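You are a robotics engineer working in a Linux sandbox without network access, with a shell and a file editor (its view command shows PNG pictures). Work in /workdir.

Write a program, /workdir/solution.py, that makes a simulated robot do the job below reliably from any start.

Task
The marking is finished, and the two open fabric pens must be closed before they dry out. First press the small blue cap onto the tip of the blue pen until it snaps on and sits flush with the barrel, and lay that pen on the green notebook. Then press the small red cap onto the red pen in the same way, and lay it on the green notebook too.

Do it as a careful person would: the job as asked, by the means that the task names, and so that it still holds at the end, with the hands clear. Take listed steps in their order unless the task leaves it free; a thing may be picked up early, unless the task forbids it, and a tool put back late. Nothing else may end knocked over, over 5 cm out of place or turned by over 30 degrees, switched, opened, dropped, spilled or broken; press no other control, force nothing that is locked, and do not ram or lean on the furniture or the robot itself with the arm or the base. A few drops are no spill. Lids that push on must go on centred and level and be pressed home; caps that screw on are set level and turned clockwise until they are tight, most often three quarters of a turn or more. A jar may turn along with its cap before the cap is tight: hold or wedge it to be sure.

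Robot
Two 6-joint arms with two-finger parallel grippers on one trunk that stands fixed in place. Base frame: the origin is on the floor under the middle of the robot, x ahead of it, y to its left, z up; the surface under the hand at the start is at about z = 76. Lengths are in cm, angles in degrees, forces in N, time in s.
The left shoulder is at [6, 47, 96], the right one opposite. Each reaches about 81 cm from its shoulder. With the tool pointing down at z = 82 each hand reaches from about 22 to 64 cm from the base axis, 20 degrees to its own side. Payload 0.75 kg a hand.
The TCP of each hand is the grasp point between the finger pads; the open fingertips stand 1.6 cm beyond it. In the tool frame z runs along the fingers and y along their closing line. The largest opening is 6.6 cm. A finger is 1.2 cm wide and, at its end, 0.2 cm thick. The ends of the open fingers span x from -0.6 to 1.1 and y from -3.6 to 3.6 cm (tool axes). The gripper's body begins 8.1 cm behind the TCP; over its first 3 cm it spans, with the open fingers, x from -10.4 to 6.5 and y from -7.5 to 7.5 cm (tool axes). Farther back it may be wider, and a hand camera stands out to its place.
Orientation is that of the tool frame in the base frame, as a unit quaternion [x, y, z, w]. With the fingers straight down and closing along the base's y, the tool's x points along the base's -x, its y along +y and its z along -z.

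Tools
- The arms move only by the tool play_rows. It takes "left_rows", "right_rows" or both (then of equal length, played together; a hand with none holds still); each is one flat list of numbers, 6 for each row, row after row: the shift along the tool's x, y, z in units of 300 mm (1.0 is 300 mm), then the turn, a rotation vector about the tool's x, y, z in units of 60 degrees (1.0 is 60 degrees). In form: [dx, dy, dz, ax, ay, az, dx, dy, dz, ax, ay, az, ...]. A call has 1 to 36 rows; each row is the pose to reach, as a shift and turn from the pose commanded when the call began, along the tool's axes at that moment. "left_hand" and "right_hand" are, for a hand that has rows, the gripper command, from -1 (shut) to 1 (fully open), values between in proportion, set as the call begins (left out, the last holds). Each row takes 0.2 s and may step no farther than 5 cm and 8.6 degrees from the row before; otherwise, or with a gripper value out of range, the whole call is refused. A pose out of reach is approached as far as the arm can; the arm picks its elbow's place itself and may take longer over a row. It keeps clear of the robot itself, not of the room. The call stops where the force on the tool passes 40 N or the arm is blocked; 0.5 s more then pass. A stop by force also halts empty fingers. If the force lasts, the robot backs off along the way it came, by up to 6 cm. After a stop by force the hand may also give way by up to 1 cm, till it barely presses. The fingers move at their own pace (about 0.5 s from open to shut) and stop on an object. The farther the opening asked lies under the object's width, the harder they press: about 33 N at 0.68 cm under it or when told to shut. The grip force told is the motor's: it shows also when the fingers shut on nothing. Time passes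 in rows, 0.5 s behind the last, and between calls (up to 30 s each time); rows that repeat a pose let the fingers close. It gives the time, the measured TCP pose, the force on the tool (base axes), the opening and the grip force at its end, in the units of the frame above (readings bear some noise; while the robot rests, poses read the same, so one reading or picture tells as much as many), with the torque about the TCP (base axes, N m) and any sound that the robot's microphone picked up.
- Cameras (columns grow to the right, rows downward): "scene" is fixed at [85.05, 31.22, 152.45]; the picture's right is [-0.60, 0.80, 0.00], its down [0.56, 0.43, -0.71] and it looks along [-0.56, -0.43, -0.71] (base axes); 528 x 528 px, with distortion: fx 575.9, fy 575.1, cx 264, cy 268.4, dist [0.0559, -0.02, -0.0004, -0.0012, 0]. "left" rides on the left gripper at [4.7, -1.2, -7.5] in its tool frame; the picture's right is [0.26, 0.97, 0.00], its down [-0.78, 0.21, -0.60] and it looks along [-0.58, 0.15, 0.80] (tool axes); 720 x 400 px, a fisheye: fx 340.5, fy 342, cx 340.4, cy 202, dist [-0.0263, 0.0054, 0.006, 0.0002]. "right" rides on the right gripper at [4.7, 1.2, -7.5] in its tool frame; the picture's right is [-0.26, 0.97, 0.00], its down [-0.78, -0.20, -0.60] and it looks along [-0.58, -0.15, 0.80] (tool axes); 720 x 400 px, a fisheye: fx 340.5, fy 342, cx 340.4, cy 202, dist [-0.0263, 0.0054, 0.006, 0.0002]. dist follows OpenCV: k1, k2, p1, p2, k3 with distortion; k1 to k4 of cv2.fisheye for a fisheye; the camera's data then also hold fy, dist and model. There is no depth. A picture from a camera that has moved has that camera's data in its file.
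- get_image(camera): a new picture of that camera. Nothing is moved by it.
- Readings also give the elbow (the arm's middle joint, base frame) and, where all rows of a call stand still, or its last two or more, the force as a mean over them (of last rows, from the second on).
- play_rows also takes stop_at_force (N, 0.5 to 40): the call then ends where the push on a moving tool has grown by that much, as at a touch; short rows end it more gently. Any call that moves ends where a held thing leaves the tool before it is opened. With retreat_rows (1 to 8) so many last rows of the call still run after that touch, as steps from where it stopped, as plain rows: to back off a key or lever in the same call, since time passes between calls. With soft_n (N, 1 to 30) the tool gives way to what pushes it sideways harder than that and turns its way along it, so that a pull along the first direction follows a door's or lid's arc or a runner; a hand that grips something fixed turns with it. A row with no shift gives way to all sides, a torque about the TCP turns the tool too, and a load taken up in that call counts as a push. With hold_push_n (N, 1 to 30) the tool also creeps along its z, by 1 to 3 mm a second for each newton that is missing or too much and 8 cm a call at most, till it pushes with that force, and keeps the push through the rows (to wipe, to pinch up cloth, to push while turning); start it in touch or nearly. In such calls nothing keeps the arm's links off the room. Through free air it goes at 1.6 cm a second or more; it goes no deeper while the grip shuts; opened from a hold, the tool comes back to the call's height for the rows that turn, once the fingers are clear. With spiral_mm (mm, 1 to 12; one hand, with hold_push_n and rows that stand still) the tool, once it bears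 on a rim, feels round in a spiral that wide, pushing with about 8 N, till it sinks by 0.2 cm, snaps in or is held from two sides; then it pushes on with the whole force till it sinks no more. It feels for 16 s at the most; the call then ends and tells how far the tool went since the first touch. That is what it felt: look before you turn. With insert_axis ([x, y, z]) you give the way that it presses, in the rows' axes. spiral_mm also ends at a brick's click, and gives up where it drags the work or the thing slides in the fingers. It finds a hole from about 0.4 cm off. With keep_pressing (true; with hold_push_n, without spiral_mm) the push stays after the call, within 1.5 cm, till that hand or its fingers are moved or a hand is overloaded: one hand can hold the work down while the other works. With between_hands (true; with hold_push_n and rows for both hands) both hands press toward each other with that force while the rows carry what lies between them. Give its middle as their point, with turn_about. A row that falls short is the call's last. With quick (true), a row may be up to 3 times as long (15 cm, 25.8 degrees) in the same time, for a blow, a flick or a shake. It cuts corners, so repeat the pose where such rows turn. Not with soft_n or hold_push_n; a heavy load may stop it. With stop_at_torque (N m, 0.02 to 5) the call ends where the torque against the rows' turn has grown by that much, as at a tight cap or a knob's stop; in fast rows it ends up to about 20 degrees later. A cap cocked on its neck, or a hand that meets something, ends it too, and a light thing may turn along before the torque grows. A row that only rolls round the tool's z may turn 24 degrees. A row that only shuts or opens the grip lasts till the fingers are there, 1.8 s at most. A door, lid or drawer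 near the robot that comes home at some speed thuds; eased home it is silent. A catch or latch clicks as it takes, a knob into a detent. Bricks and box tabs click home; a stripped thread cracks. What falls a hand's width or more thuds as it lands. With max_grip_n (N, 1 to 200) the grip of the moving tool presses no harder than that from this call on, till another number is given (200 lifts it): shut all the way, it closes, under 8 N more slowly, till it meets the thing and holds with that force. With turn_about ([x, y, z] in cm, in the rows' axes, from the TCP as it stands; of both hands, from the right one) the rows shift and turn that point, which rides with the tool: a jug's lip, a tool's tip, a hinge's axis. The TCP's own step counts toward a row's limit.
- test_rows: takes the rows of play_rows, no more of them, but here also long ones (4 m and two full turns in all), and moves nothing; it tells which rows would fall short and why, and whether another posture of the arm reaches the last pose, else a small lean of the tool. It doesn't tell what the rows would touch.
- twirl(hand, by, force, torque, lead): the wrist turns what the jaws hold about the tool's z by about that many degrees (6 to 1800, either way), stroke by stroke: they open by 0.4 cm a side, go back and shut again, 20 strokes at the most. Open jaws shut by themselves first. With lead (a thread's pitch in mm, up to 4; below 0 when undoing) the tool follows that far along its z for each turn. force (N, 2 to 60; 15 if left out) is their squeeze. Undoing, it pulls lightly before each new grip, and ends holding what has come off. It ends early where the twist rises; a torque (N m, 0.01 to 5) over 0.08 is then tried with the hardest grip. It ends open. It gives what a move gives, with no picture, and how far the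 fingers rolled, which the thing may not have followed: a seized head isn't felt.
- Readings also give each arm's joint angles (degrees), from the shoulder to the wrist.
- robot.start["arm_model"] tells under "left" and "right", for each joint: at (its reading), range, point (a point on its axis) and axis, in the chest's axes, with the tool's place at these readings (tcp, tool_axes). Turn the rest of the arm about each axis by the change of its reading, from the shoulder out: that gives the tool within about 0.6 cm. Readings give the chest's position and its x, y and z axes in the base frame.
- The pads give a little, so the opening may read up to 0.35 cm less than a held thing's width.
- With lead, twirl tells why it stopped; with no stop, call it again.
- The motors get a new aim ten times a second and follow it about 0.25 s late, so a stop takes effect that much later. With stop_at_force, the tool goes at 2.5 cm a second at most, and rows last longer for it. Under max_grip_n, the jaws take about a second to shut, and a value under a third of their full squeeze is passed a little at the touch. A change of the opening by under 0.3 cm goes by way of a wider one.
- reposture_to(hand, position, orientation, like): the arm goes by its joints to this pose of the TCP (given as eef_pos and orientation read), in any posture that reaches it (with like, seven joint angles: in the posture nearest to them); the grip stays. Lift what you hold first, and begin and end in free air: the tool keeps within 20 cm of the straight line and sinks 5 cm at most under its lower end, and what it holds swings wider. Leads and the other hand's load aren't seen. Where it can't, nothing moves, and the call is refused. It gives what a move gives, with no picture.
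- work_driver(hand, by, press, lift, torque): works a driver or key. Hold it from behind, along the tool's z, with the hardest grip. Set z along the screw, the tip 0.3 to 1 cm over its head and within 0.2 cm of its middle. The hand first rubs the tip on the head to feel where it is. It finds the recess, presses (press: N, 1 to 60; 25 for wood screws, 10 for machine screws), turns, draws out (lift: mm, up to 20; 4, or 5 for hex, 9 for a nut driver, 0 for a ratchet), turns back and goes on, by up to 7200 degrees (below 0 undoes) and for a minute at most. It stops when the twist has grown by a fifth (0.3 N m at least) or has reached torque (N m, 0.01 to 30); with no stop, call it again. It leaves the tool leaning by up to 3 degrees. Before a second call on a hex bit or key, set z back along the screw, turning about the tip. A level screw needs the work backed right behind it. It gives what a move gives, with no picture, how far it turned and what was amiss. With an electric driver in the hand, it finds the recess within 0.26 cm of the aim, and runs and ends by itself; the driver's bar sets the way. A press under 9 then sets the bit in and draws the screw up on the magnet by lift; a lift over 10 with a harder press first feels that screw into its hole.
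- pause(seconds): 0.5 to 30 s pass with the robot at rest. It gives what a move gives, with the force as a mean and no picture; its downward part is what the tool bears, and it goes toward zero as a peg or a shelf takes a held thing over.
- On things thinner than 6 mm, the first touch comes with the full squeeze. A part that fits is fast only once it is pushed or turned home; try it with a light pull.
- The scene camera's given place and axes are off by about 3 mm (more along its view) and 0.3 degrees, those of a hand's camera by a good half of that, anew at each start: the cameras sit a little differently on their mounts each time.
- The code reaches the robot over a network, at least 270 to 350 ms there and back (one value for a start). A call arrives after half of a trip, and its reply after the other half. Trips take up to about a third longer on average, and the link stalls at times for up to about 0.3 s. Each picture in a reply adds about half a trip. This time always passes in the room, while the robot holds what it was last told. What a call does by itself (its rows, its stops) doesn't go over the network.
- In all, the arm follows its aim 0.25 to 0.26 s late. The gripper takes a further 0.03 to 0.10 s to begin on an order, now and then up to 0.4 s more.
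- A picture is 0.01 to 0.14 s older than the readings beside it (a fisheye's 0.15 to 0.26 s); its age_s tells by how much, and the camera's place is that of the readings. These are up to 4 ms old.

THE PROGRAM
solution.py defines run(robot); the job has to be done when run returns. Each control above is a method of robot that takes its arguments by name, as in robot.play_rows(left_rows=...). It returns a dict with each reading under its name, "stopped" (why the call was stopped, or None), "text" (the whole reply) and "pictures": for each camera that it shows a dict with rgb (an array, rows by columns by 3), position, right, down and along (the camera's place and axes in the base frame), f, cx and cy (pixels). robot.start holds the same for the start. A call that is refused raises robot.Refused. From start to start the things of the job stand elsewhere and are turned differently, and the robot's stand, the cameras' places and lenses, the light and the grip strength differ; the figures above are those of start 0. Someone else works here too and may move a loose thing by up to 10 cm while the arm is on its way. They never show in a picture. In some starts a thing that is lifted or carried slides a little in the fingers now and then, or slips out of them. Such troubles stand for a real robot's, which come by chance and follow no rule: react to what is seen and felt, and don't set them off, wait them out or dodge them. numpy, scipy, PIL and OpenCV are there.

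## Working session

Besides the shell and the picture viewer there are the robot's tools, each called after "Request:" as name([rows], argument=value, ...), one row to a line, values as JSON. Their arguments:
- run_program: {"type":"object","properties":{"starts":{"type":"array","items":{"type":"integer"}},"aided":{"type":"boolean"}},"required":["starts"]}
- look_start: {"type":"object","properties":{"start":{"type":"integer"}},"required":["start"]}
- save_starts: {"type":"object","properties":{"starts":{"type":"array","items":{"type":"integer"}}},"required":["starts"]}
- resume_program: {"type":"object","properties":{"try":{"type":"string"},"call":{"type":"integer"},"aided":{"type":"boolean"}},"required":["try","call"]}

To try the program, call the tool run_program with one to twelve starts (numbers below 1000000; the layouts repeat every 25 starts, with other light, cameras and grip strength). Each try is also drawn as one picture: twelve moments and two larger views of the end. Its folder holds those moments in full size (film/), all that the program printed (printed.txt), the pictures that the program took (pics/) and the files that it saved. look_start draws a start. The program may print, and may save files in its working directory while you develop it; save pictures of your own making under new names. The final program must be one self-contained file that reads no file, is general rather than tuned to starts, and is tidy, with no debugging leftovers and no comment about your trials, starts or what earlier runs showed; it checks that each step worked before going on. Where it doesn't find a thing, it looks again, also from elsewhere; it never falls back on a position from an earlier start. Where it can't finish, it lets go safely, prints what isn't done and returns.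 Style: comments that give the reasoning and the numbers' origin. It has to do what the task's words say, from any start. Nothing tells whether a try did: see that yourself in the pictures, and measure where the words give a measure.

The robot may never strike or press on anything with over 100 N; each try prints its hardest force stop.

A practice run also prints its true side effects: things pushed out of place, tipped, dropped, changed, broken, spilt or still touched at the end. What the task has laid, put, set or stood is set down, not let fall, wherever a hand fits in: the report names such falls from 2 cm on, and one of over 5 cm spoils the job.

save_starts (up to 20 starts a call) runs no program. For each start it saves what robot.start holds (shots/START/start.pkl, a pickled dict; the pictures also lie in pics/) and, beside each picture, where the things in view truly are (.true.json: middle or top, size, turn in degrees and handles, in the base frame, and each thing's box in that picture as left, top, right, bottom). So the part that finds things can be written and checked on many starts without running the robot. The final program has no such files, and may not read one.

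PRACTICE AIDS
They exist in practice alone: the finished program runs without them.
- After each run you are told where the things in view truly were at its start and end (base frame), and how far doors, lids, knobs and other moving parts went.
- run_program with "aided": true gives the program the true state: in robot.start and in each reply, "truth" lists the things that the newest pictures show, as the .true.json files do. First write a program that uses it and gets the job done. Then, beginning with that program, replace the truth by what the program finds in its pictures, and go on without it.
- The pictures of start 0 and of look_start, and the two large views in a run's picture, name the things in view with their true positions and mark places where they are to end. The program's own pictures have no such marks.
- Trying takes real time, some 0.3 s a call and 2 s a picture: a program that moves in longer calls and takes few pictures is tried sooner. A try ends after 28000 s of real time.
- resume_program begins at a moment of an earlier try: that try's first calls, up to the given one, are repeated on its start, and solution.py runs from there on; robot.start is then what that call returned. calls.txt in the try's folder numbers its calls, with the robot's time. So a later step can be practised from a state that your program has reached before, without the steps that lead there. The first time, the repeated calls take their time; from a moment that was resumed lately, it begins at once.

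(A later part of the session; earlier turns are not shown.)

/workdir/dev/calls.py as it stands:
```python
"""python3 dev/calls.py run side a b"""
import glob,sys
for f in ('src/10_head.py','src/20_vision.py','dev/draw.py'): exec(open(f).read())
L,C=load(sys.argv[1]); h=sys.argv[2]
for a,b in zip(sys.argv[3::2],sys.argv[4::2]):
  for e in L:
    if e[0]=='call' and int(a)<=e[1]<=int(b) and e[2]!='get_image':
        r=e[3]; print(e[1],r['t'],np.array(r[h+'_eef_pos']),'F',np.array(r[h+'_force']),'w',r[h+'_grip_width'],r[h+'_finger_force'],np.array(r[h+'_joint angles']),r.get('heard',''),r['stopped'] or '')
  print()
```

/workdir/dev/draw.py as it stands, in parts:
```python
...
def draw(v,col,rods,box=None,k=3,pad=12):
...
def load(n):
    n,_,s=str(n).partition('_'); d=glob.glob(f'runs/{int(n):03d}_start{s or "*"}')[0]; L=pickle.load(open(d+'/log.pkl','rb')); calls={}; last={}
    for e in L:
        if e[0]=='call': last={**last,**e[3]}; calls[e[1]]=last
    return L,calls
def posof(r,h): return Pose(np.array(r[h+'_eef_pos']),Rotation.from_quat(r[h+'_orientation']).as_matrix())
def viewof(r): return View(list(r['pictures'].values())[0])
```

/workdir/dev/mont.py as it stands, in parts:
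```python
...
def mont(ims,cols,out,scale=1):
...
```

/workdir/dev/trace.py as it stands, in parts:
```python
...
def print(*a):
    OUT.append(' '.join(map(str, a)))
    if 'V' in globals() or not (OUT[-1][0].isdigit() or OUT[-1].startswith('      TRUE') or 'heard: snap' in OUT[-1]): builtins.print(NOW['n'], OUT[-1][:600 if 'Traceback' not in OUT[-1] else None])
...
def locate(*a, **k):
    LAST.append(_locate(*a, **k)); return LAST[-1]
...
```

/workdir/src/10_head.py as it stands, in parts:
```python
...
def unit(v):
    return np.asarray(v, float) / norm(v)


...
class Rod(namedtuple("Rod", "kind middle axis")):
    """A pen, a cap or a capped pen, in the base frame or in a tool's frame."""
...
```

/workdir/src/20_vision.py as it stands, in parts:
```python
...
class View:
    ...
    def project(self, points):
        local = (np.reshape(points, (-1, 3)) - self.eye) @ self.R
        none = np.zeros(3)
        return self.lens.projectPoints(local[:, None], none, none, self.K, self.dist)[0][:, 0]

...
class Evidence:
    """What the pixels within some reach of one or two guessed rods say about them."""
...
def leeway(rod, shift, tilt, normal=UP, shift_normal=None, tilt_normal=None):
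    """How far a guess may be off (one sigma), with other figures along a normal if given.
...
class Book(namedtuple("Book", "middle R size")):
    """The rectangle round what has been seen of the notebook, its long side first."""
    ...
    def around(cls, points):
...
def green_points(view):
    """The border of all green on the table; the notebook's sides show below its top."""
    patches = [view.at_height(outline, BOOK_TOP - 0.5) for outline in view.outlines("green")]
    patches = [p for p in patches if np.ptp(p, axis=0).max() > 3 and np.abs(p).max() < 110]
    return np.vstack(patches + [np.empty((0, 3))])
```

View /tmp/m.png

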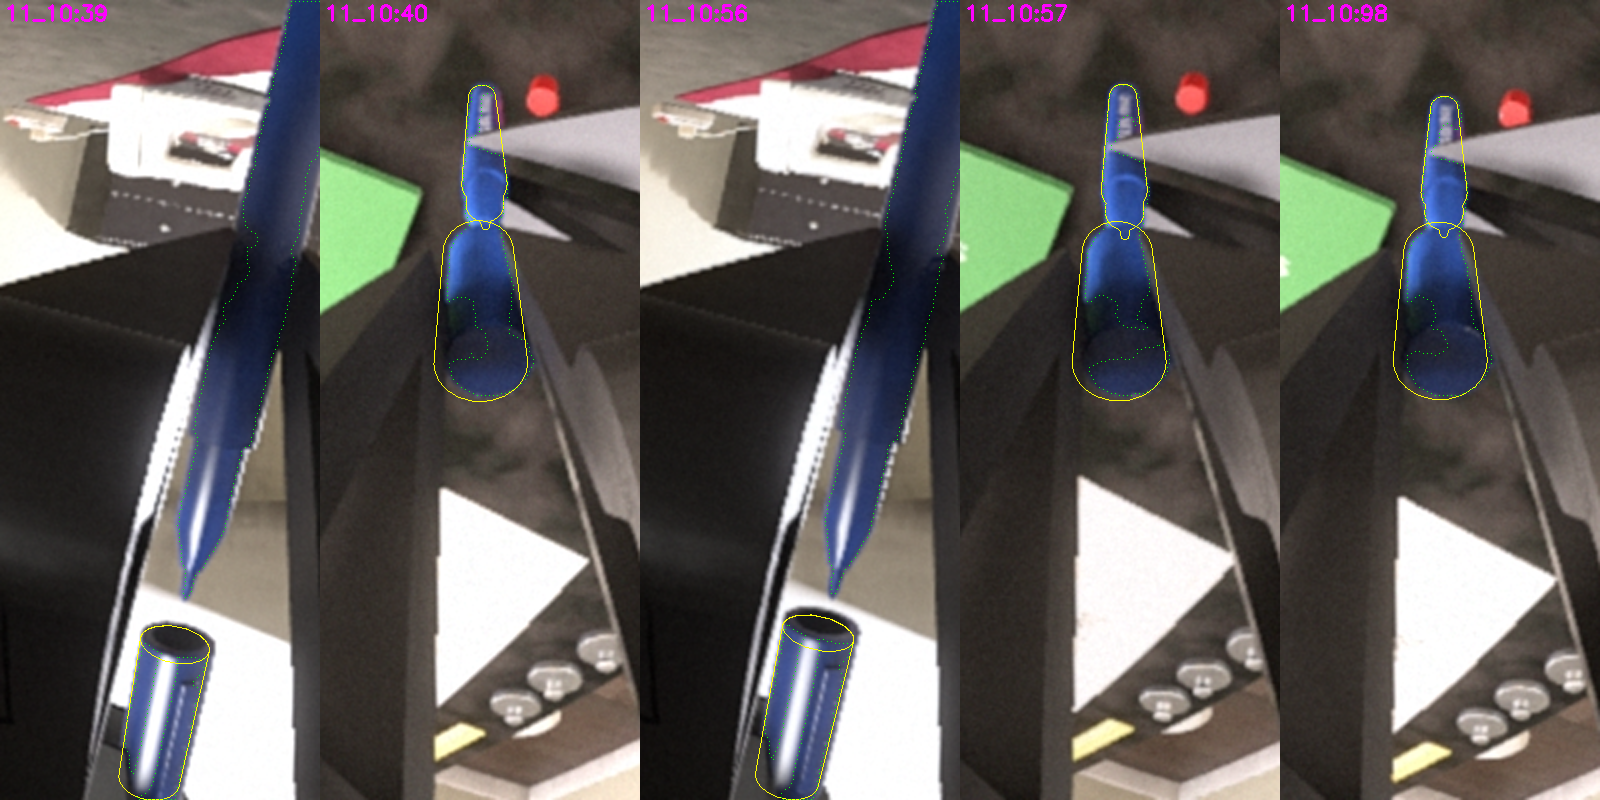

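View /workdir/runs/011_start10/film.png

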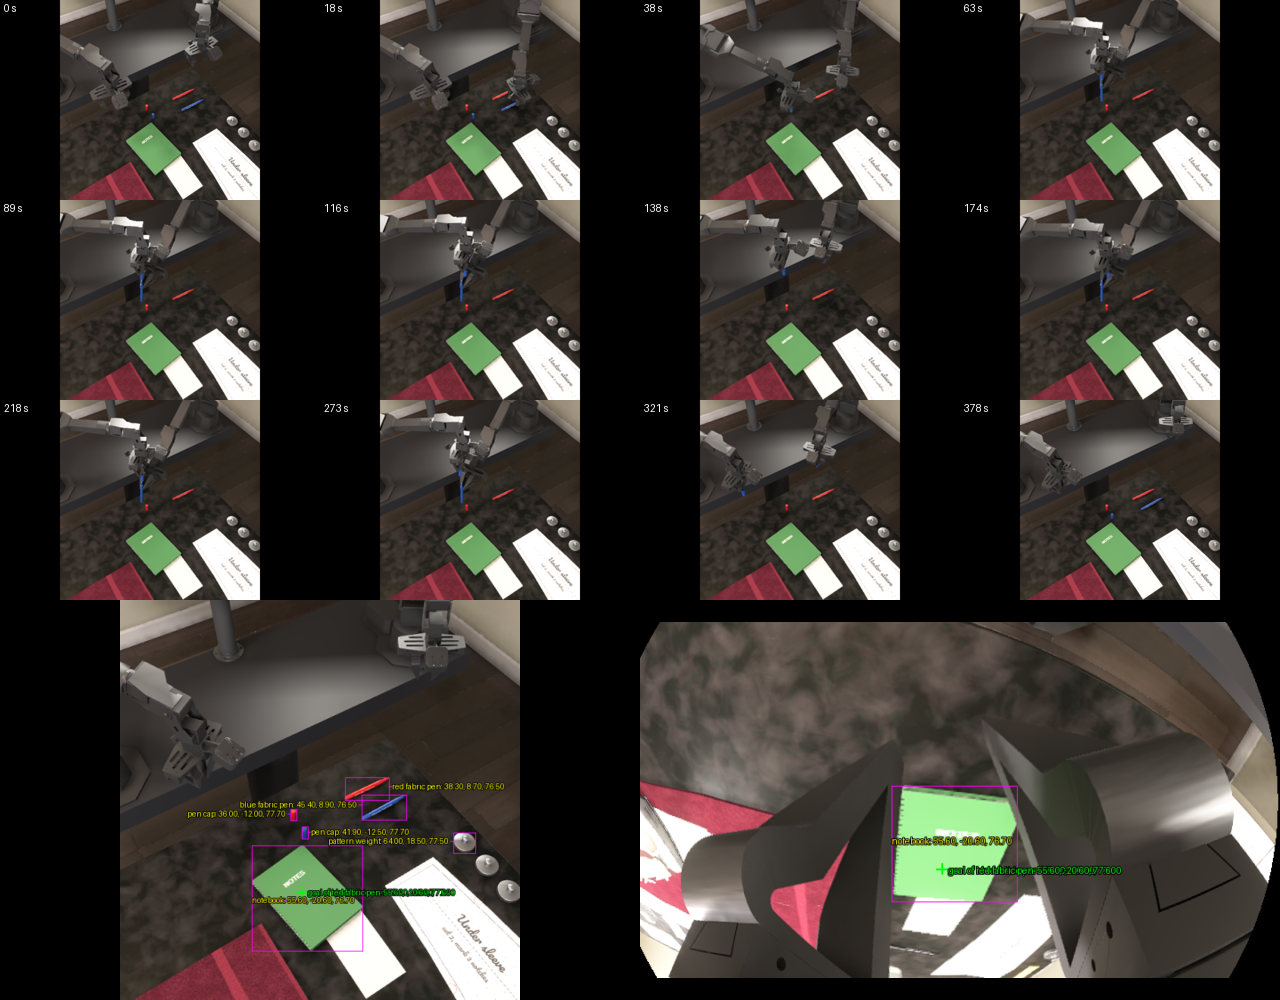

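```bash
cd /workdir && ls runs/011_start10/film runs/011_start10/pics | head -60
```

```text
runs/011_start10/film:
00_0s.png
01_18s.png
02_38s.png
03_63s.png
04_89s.png
05_116s.png
06_138s.png
07_174s.png
08_218s.png
09_273s.png
10_321s.png
11_378s.png

runs/011_start10/pics:
000_left.json
000_left.png
000_right.json
000_right.png
000_scene.json
000_scene.png
001_scene.json
001_scene.png
003_left.json
003_left.png
006_left.json
006_left.png
022_right.json
022_right.png
025_right.json
025_right.png
030_right.json
030_right.png
032_left.json
032_left.png
036_left.json
036_left.png
037_right.json
037_right.png
040_left.json
040_left.png
041_right.json
041_right.png
045_left.json
045_left.png
046_right.json
046_right.png
048_left.json
048_left.png
049_right.json
049_right.png
060_right.json
060_right.png
062_left.json
062_left.png
066_left.json
066_left.png
067_right.json
067_right.png
070_left.json
```

```bash
cd /workdir && ls runs/011_start{2,3,8,9}/film runs/010_start4/film | tr '\n' ' '; python3 - <<'EOF'
import cv2,numpy as np
a=cv2.imread('runs/011_start10/film/04_89s.png'); print(a.shape)
H,W=a.shape[:2]
c=cv2.resize(a[0:int(.6*H),int(.15*W):int(.75*W)],(800,800),interpolation=cv2.INTER_CUBIC)
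l=cv2.imread('runs/011_start10/pics/070_left.png'); r=cv2.imread('runs/011_start10/pics/071_right.png')
g=lambda im:(255*(im/255.)**.6).astype(np.uint8)
cv2.imwrite('/tmp/m.png',g(np.hstack([c,np.vstack([l,r])])))
EOF
```

```text
runs/010_start4/film: 00_0s.png 01_20s.png 02_46s.png 03_72s.png 04_95s.png 05_122s.png 06_143s.png 07_178s.png 08_211s.png 09_268s.png 10_314s.png 11_375s.png  runs/011_start2/film: 00_0s.png 01_14s.png 02_37s.png 03_58s.png 04_79s.png 05_96s.png 06_119s.png 07_141s.png 08_179s.png 09_213s.png 10_264s.png 11_294s.png  runs/011_start3/film: 00_0s.png 01_13s.png 02_37s.png 03_57s.png 04_73s.png 05_92s.png 06_115s.png 07_138s.png 08_165s.png 09_197s.png 10_245s.png 11_274s.png  runs/011_start8/film: 00_0s.png 01_14s.png 02_30s.png 03_49s.png 04_68s.png 05_86s.png 06_103s.png 07_126s.png 08_149s.png 09_179s.png 10_216s.png 11_250s.png  runs/011_start9/film: 00_0s.png 01_20s.png 02_41s.png 03_67s.png 04_90s.png 05_115s.png 06_140s.png 07_159s.png 08_201s.png 09_253s.png 10_307s.png 11_345s.png (400, 640, 3)
```

View /tmp/m.png

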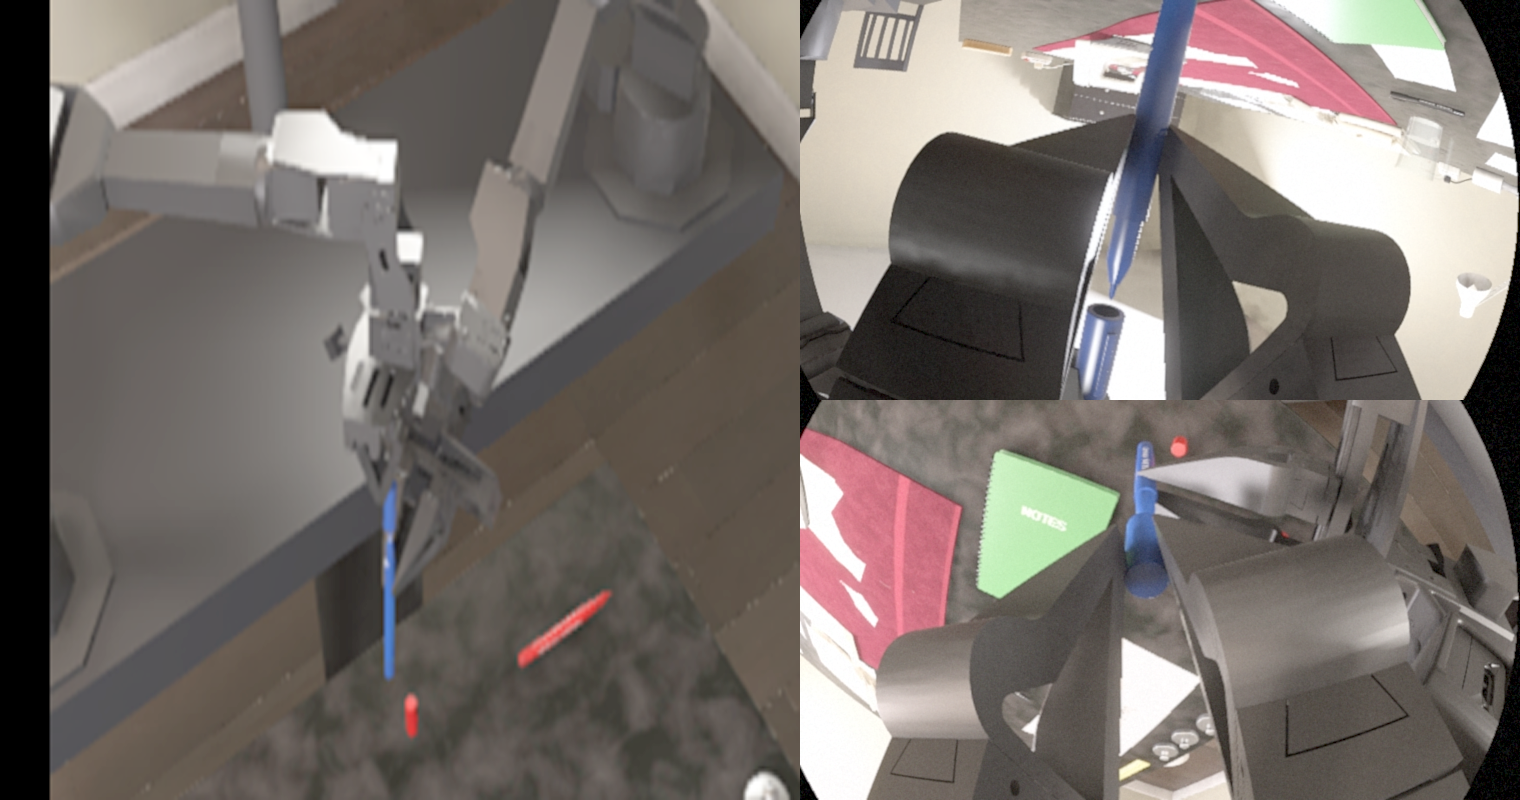

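```bash
cd /workdir; grep -v "stops so far" runs/011_start8/trace.txt | cut -c1-300 | awk '$1+0>=50 && $1+0<=82 || (f && $1=="TRUE") {print; f=1} $1+0>82{exit}'; echo; grep -v "stops so far: 1, the hardest at 40 N'\]$" runs/011_start9/trace.txt | cut -c1-300 | grep -n "RAISED\|Trying\|!!"
```

```text
57 89s press  left right [-0.14  0.05  0.99] 1.12 -> None 
      TRUE [('blue fa', [34.5, -13.6, 91.5], -65.0, 2), ('pen cap', [34.3, -13.4, 97.2], -92.0, 2)]
61 94s wears_cap  left -> True 
      TRUE [('blue fa', [35.6, -1.0, 95.2], -58.0, 21), ('pen cap', [37.4, 0.2, 100.6], -84.0, 21)]
63 97s held_match view63 capped[2.1  0.   1.01][-1.    0.    0.01] -> [capped[ 1.91 -0.13  1.14][-1.    0.   -0.01] a1.00 f0.69 c101.9, False] gain 1.4
      TRUE [('blue fa', [35.6, -0.9, 95.3], -58.0, 21), ('pen cap', [37.4, 0.3, 100.7], -84.0, 21)]
66 104s sight  right capped[37.03 -0.37 94.78][0.32 0.2  0.93] 1.80 RAISED Setback('the blue capped is not before the right hand')
67 106s hand_over  left 20 RAISED Setback('the blue capped is not before the right hand')
      TRUE [('blue fa', [35.6, -0.8, 95.5], -58.0, 21), ('pen cap', [37.4, 0.3, 100.9], -84.0, 21)]
71 113s held_match view71 capped[2.1  0.   1.01][-1.    0.    0.01] -> [capped[ 1.89 -0.14  1.14][-1.    0.   -0.02] a1.00 f0.70 c101.0, False] gain 1.7
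      TRUE [('blue fa', [35.6, -0.8, 95.6], -58.0, 21), ('pen cap', [37.4, 0.4, 101.0], -84.0, 21)]
73 119s sight  right capped[37.07 -0.22 95.08][0.31 0.2  0.93] 1.80 RAISED Setback('the blue capped is not before the right hand')
74 121s hand_over  left 20 RAISED Setback('the blue capped is not before the right hand')
      TRUE [('blue fa', [35.6, -0.8, 95.8], -58.0, 21), ('pen cap', [37.4, 0.4, 101.1], -84.0, 21)]
78 128s held_match view78 capped[2.1  0.   1.01][-1.    0.    0.01] -> [capped[ 1.9  -0.12  1.14][-1.    0.   -0.02] a1.00 f0.70 c104.4, False] gain 1.5
      TRUE [('pen cap', [37.4, 0.4, 101.2], -84.0, 21)]
80 134s sight  right capped[37.07 -0.19 95.33][0.31 0.21 0.93] 1.80 RAISED Setback('the blue capped is not before the right hand')
81 136s hand_over  left 20 RAISED Setback('the blue capped is not before the right hand')
      TRUE [('blue fa', [35.6, -0.8, 96.0], -58.0, 21), ('pen cap', [37.4, 0.4, 101.3], -84.0, 22)]

31:   !! 55 ['heard: snap']
53:   !! 87 ['stops so far: 1, the hardest at 40 N', 'stopped in row 1 (right hand): the force on the tool passed its limit at 40 N (the readings are from after the stop); the commanded pose is now the measured one']
54:87 145s lower right RAISED Setback('the right arm stopped: stopped in row 1 (right hand): the force on the tool passed its limit at 40 N (the readings are from after the stop); the commanded pose is now the measured one')
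55:Trying again: the right arm stopped: stopped in row 1 (right hand): the force on the tool passed its limit at 40 N (the readings are from after the stop); the commanded pose is now the measured one.
```

```bash
cd /workdir && grep -v "stops so far: 1, the hardest at 40 N'\]$" runs/011_start9/trace.txt | cut -c1-300 | sed -n '36,75p'; python3 dev/calls.py 11_9 right 80 104; cat > /tmp/t.py <<'EOF'
import glob,re,sys
for f in sorted(glob.glob('src/*.py'))+['dev/draw.py']: exec(open(f).read())
L,C=load('11_8'); v=viewof(C[66]); rod=Rod('capped',np.array([37.03,-.37,94.78]),unit([.32,.2,.93])); P=posof(C[66],'right')
e=Evidence(v,'blue',[rod],.5+2.5*1.8); m=locate(e,rod,leeway(rod,1.8,4,P.R[:,2],.3),80); print(m)
cv2.imwrite('/tmp/m.png',draw(v,'blue',[rod,m.rod],(0,0,720,400),2))
EOF
python3 /tmp/t.py
```

```text
63 100s held_match view63 capped[2.14 0.   0.68][-1.    0.   -0.02] -> [capped[ 2.06 -0.11  0.84][-1.    0.   -0.02] a1.00 f0.72 c94.4, False] gain 0.2
      TRUE [('blue fa', [37.0, 0.0, 95.5], -87.0, 22), ('pen cap', [38.7, 1.4, 100.8], -86.0, 22)]
66 107s sight  right capped[36.85 -0.38 94.91][0.3  0.2  0.93] 1.80 -> capped[35.96  1.17 94.83][0.24 0.26 0.93] a1.00 f0.76
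      TRUE [('pen cap', [38.7, 1.4, 100.9], -86.0, 22)]
68 110s sight  right capped[35.96  1.17 94.83][0.24 0.26 0.93] 0.50 -> capped[36.24  1.15 95.35][0.25 0.28 0.93] a1.00 f0.78
70 115s settle right P[35.49  0.17 94.03]z[ 0.55  0.84 -0.03]x[-0.07  0.01 -1.  ] -> None  at [35.45  0.25 94.18] lead [ 0.17  0.06 -0.61]
71 116s grip right capped[36.24  1.15 95.35][0.25 0.28 0.93] -> None  held capped[-1.23  0.    1.13][-0.94  0.    0.35] w0.92
74 125s hand_over  left 20 -> None 
74 125s laying_pose  right -> P[ 46.46 -19.8   78.59]z[ 0.34  0.09 -0.94]x[-0.91 -0.24 -0.35] 
      TRUE [('blue fa', [47.6, -19.6, 86.6], -81.0, 90), ('pen cap', [53.3, -18.7, 86.6], -81.0, 90), ('pen cap', [84.5, -18.5, 76.6], -8.0, 89)]
76 129s held_match view76 capped[-1.23  0.    1.13][-0.94  0.    0.35] -> [capped[-1.31  0.    1.13][-0.95 -0.04  0.3 ] a0.99 f0.84 c80.1, False] gain 1.4
      TRUE [('pen cap', [53.3, -18.7, 86.7], -81.0, 90)]
      TRUE [('blue fa', [32.2, -22.5, 90.7], -27.0, 110), ('pen cap', [36.6, -19.2, 88.7], -28.0, 110)]
80 133s overlook  right [ 31.9  -22.89  76.85] -> view80 
80 133s find_book  -> None [ 48.04 -17.44  76.85] [21.47 15.47]
80 133s laying_pose  right -> P[ 46.27 -14.88  78.59]z[ 0.33 -0.1  -0.94]x[-0.9   0.27 -0.35] 
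82 140s settle right P[ 46.27 -14.88  81.09]z[ 0.33 -0.1  -0.94]x[-0.9   0.27 -0.35] -> None  at [ 46.37 -14.39  81.07] lead [ 0.07 -0.42 -0.59]
   !! 87 ['stops so far: 1, the hardest at 40 N', 'stopped in row 1 (right hand): the force on the tool passed its limit at 40 N (the readings are from after the stop); the commanded pose is now the measured one']
87 145s lower right RAISED Setback('the right arm stopped: stopped in row 1 (right hand): the force on the tool passed its limit at 40 N (the readings are from after the stop); the commanded pose is now the measured one')
Trying again: the right arm stopped: stopped in row 1 (right hand): the force on the tool passed its limit at 40 N (the readings are from after the stop); the commanded pose is now the measured one.
87 145s laying_pose  right -> P[ 46.27 -14.88  78.59]z[ 0.33 -0.1  -0.94]x[-0.9   0.27 -0.35] 
      TRUE [('blue fa', [47.1, -15.7, 84.4], -105.0, 94), ('noteboo', [48.0, -17.6, 76.7], -94.0, 0), ('pen cap', [52.5, -17.7, 84.0], -105.0, 94)]
90 148s held_match view90 capped[-1.23  0.    1.13][-0.94  0.    0.35] -> [capped[-1.31  0.05  1.16][-0.94 -0.01  0.35] a1.00 f0.80 c72.6, False] gain 0.2
      TRUE [('pen cap', [52.5, -17.7, 84.1], -105.0, 94)]
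      TRUE [('blue fa', [32.1, -22.5, 90.7], -24.0, 112), ('pen cap', [36.2, -19.0, 88.6], -25.0, 112)]
94 153s overlook  right [ 31.89 -22.83  76.85] -> view94 
94 153s find_book  -> None [ 47.81 -17.36  76.85] [21.04 15.9 ]
94 153s laying_pose  right -> P[ 49.52 -19.96  78.59]z[ 0.03  0.35 -0.94]x[-0.08 -0.93 -0.35] 
96 159s settle right P[ 49.52 -19.96  81.09]z[ 0.03  0.35 -0.94]x[-0.08 -0.93 -0.35] -> None  at [ 49.53 -20.29  81.24] lead [ 0.05 -0.09 -0.75]
105 169s lower right -> True  at [ 49.81 -20.12  78.93] lead [ 0.05 -0.09 -0.75]
      TRUE [('blue fa', [49.5, -19.2, 77.9], -9.0, 89), ('noteboo', [48.1, -17.4, 76.6], -95.0, 0), ('pen cap', [50.3, -13.5, 77.9], -9.0, 89)]
115 180s resting_rods view115 blue capped [ 49.95 -18.57  78.32] 14 -> [capped[ 49.26 -19.42  77.54][0.1  0.99 0.02]] 
115 180s lies_on_book  right -> True 
118 187s resting_rods view118 red pen [33.38 14.06 76.56] 14 -> [pen[33.78 13.72 77.37][ 0.07  1.   -0.01]] 
119 190s settle left P[33.93 15.87 80.75]z[ 0.  0. -1.]x[-0.07 -1.    0.  ] -> None  at [33.96 15.79 80.86] lead [-0.22  0.18 -0.9 ]
120 190s sight  left pen[33.78 13.72 77.37][ 0.07  1.   -0.01] 0.60 -> pen[33.52 13.33 77.48][ 0.08  1.   -0.01] a1.00 f0.98
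124 200s settle left P[33.68 15.48 80.36]z[ 0.  0. -1.]x[-0.08 -1.    0.  ] -> None  at [33.65 15.61 80.19] lead [-0.2   0.22 -0.9 ]
134 210s lower left -> True  at [33.73 15.47 77.72] lead [-0.2   0.22 -0.9 ]
135 212s grip left pen[33.52 13.33 77.48][ 0.08  1.   -0.01] -> None  held pen[2.09 0.   0.23][-1.  0. -0.] w0.92
      TRUE [('red fab', [30.1, 20.7, 83.8], -128.0, 87)]
81 137.3 [ 45.98 -14.97  85.82] F [-12.7 -12.6   2. ] w 0.9 21.2 [ 45.4  32.1   0.   84.9 -21.1  55.4  73.3]  
82 139.5 [ 46.37 -14.39  81.07] F [-2.3 -1.1  5.5] w 0.9 21.2 [ 45.6  37.6   0.   85.5 -23.7  49.2  77.1]  
83 140.7 [ 46.48 -14.4   80.33] F [-0.4  0.2  5. ] w 0.9 21.3 [ 45.6  38.4   0.   85.5 -24.   48.4  77.5]  
84 141.7 [ 46.51 -14.36  80.09] F [1.7 2.8 4.7] w 0.9 21.2 [ 45.6  38.7   0.   85.5 -24.2  47.9  77.9]  
85 142.7 [ 46.51 -14.39  79.69] F [-0.2  0.3  5.6] w 0.9 20.6 [ 45.5  39.2   0.   85.6 -24.3  47.5  77.9]  
86 143.8 [ 46.54 -14.39  79.45] F [3.3 3.5 4.7] w 0.9 20.5 [ 45.5  39.4   0.   85.7 -24.5  47.2  78.2]  
87 145.1 [ 46.51 -14.4   79.26] F [2.1 2.7 1.1] w 0.9 21.7 [ 45.5  39.6   0.   85.7 -24.6  46.9  78.7]  stopped in row 1 (right hand): the force on the tool passed its limit at 40 N (the readings are from after the stop); the commanded pose is now the measured one
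88 146.9 [ 46.1  -14.85  83.31] F [-1.3 -2.3 -3.1] w 0.9 21.2 [ 45.6  35.2   0.   84.7 -22.4  53.7  75.1]  
89 148.2 [ 45.89 -15.14  84.97] F [ 1.1  1.  -1.8] w 0.9 20.9 [ 45.6  33.3   0.   84.5 -21.8  56.1  73.4]  
93 153.1 [ 31.39 -23.41  91.63] F [11.1 11.7 -0.2] w 0.9 20.9 [ 42.9   4.2   0.  113.4  -0.1  62.6  -0.4]  
95 157.2 [ 49.1  -19.99  86.08] F [-14.9  -7.7   3. ] w 0.9 20.8 [ 25.1  30.8   0.   86.8  22.3  54.  -72. ]  
96 159.4 [ 49.53 -20.29  81.24] F [-7.3 -3.9  4.5] w 0.9 20.7 [ 24.6  35.8   0.   88.5  24.7  47.7 -76.3]  
97 160.4 [ 49.65 -20.25  80.54] F [-1.6 -0.4  4.8] w 0.9 21.5 [ 24.6  36.7   0.   88.5  25.1  46.7 -76.8]  
98 161.4 [ 49.7  -20.24  80.29] F [0.4 0.  5.7] w 0.9 20.4 [ 24.6  37.    0.   88.5  25.3  46.3 -77. ]  
99 162.5 [ 49.74 -20.18  80.01] F [ 0.9 -0.1  5.3] w 0.9 21.2 [ 24.6  37.3   0.   88.6  25.5  45.8 -77.4]  
100 163.6 [ 49.72 -20.2   79.71] F [1.  0.4 4.5] w 0.9 21.5 [ 24.6  37.7   0.   88.6  25.7  45.5 -77.6]  
101 164.6 [ 49.7  -20.23  79.35] F [-2.  -1.4  5.9] w 0.9 21.0 [ 24.6  38.1   0.   88.6  25.8  45.3 -77.7]  
102 165.6 [ 49.7  -20.22  79.01] F [-1.4 -1.5  4.2] w 0.9 20.5 [ 24.6  38.5   0.   88.6  26.   44.9 -78. ]  
103 166.7 [ 49.76 -20.16  78.96] F [-4.5 -2.9  6.7] w 0.9 21.3 [ 24.6  38.6   0.   88.6  26.2  44.7 -78.1]  
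104 167.7 [ 49.79 -20.11  78.94] F [-8.9 -5.6 11.7] w 0.9 20.9 [ 24.6  38.7   0.   88.6  26.4  44.6 -78.2]  

Match(rod=Rod(kind='capped', middle=array([33.8 ,  3.59, 96.58]), axis=array([0.45, 0.21, 0.87])), agrees=np.float64(0.8768115942028986), filled=np.float64(0.3673469387755102), cost=np.float64(219.7459481638407))
```

View /tmp/m.png

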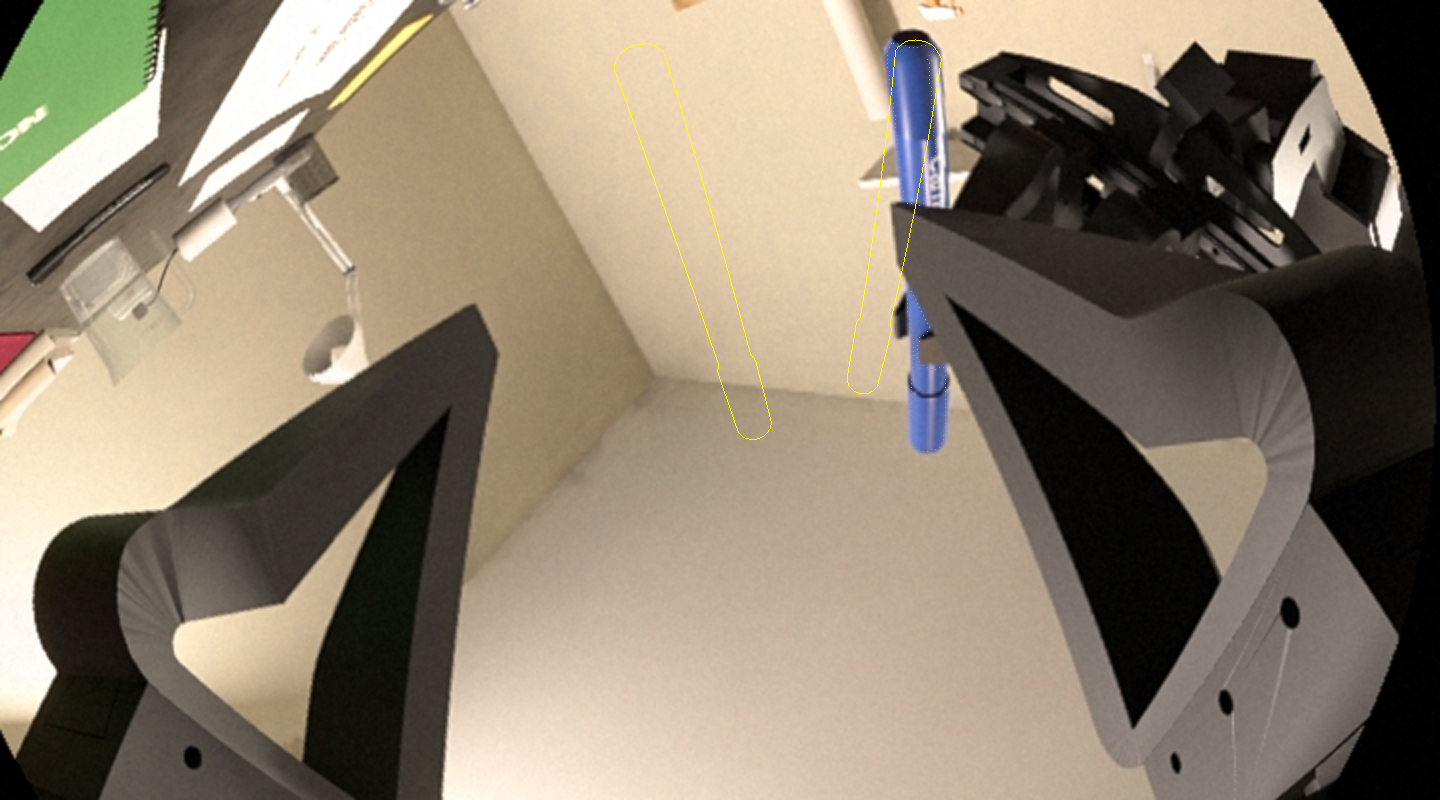

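```bash
cd /workdir && cat > dev/green.py <<'EOF'
"""python3 dev/green.py run call,call"""
import glob,re,sys
for f in sorted(glob.glob('src/*.py'))+['dev/draw.py']: exec(open(f).read())
L,C=load(sys.argv[1]); ims=[]
for n in map(int,sys.argv[2].split(',')):
    v=viewof(C[n]); H,W=v.rgb.shape[:2]; im=draw(v,'green',[],(0,0,W,H),1); p=green_points(v)
    if len(p):
        b=Book.around(p); print(n,b.middle,b.R[:,0],b.size,b.whole)
        q=v.project([b.middle+b.R@[i*b.size[0]/2,j*b.size[1]/2,0] for i,j in((1,1),(1,-1),(-1,-1),(-1,1))]); cv2.polylines(im,[q.astype(np.int32)],True,(0,255,255))
    ims.append(im)
mont(ims,2,'/tmp/m.png')
EOF
python3 dev/green.py 11_9 80,94,90,91; grep "find_book\|laying_pose" runs/011_start9/trace.txt | cut -c1-200
```

```text
80 [ 48.04 -17.44  76.85] [-1.    0.03  0.  ] [21.47 15.47] True
94 [ 47.81 -17.36  76.85] [0.34 0.94 0.  ] [21.04 15.9 ] True
90 [ 48.01 -22.68  76.85] [-0.98  0.21  0.  ] [20.66 28.24] False
91 [ 37.88 -17.33  76.85] [-0.24  0.97  0.  ] [15.99  4.71] False
3 4s find_book  -> None [ 48.32 -17.31  76.85] [22.49 15.32]
74 125s laying_pose  right -> P[ 46.46 -19.8   78.59]z[ 0.34  0.09 -0.94]x[-0.91 -0.24 -0.35] 
80 133s find_book  -> None [ 48.04 -17.44  76.85] [21.47 15.47]
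80 133s laying_pose  right -> P[ 46.27 -14.88  78.59]z[ 0.33 -0.1  -0.94]x[-0.9   0.27 -0.35] 
87 145s laying_pose  right -> P[ 46.27 -14.88  78.59]z[ 0.33 -0.1  -0.94]x[-0.9   0.27 -0.35] 
94 153s find_book  -> None [ 47.81 -17.36  76.85] [21.04 15.9 ]
94 153s laying_pose  right -> P[ 49.52 -19.96  78.59]z[ 0.03  0.35 -0.94]x[-0.08 -0.93 -0.35] 
188 302s laying_pose  right -> P[ 45.74 -18.81  78.63]z[ 0.03  0.35 -0.94]x[-0.08 -0.93 -0.35] 
194 310s find_book  -> None [ 48.19 -17.55  76.85] [21.53 15.19]
194 310s laying_pose  right -> P[ 43.56 -19.45  78.63]z[ 0.1   0.33 -0.94]x[-0.27 -0.9  -0.35] 
```

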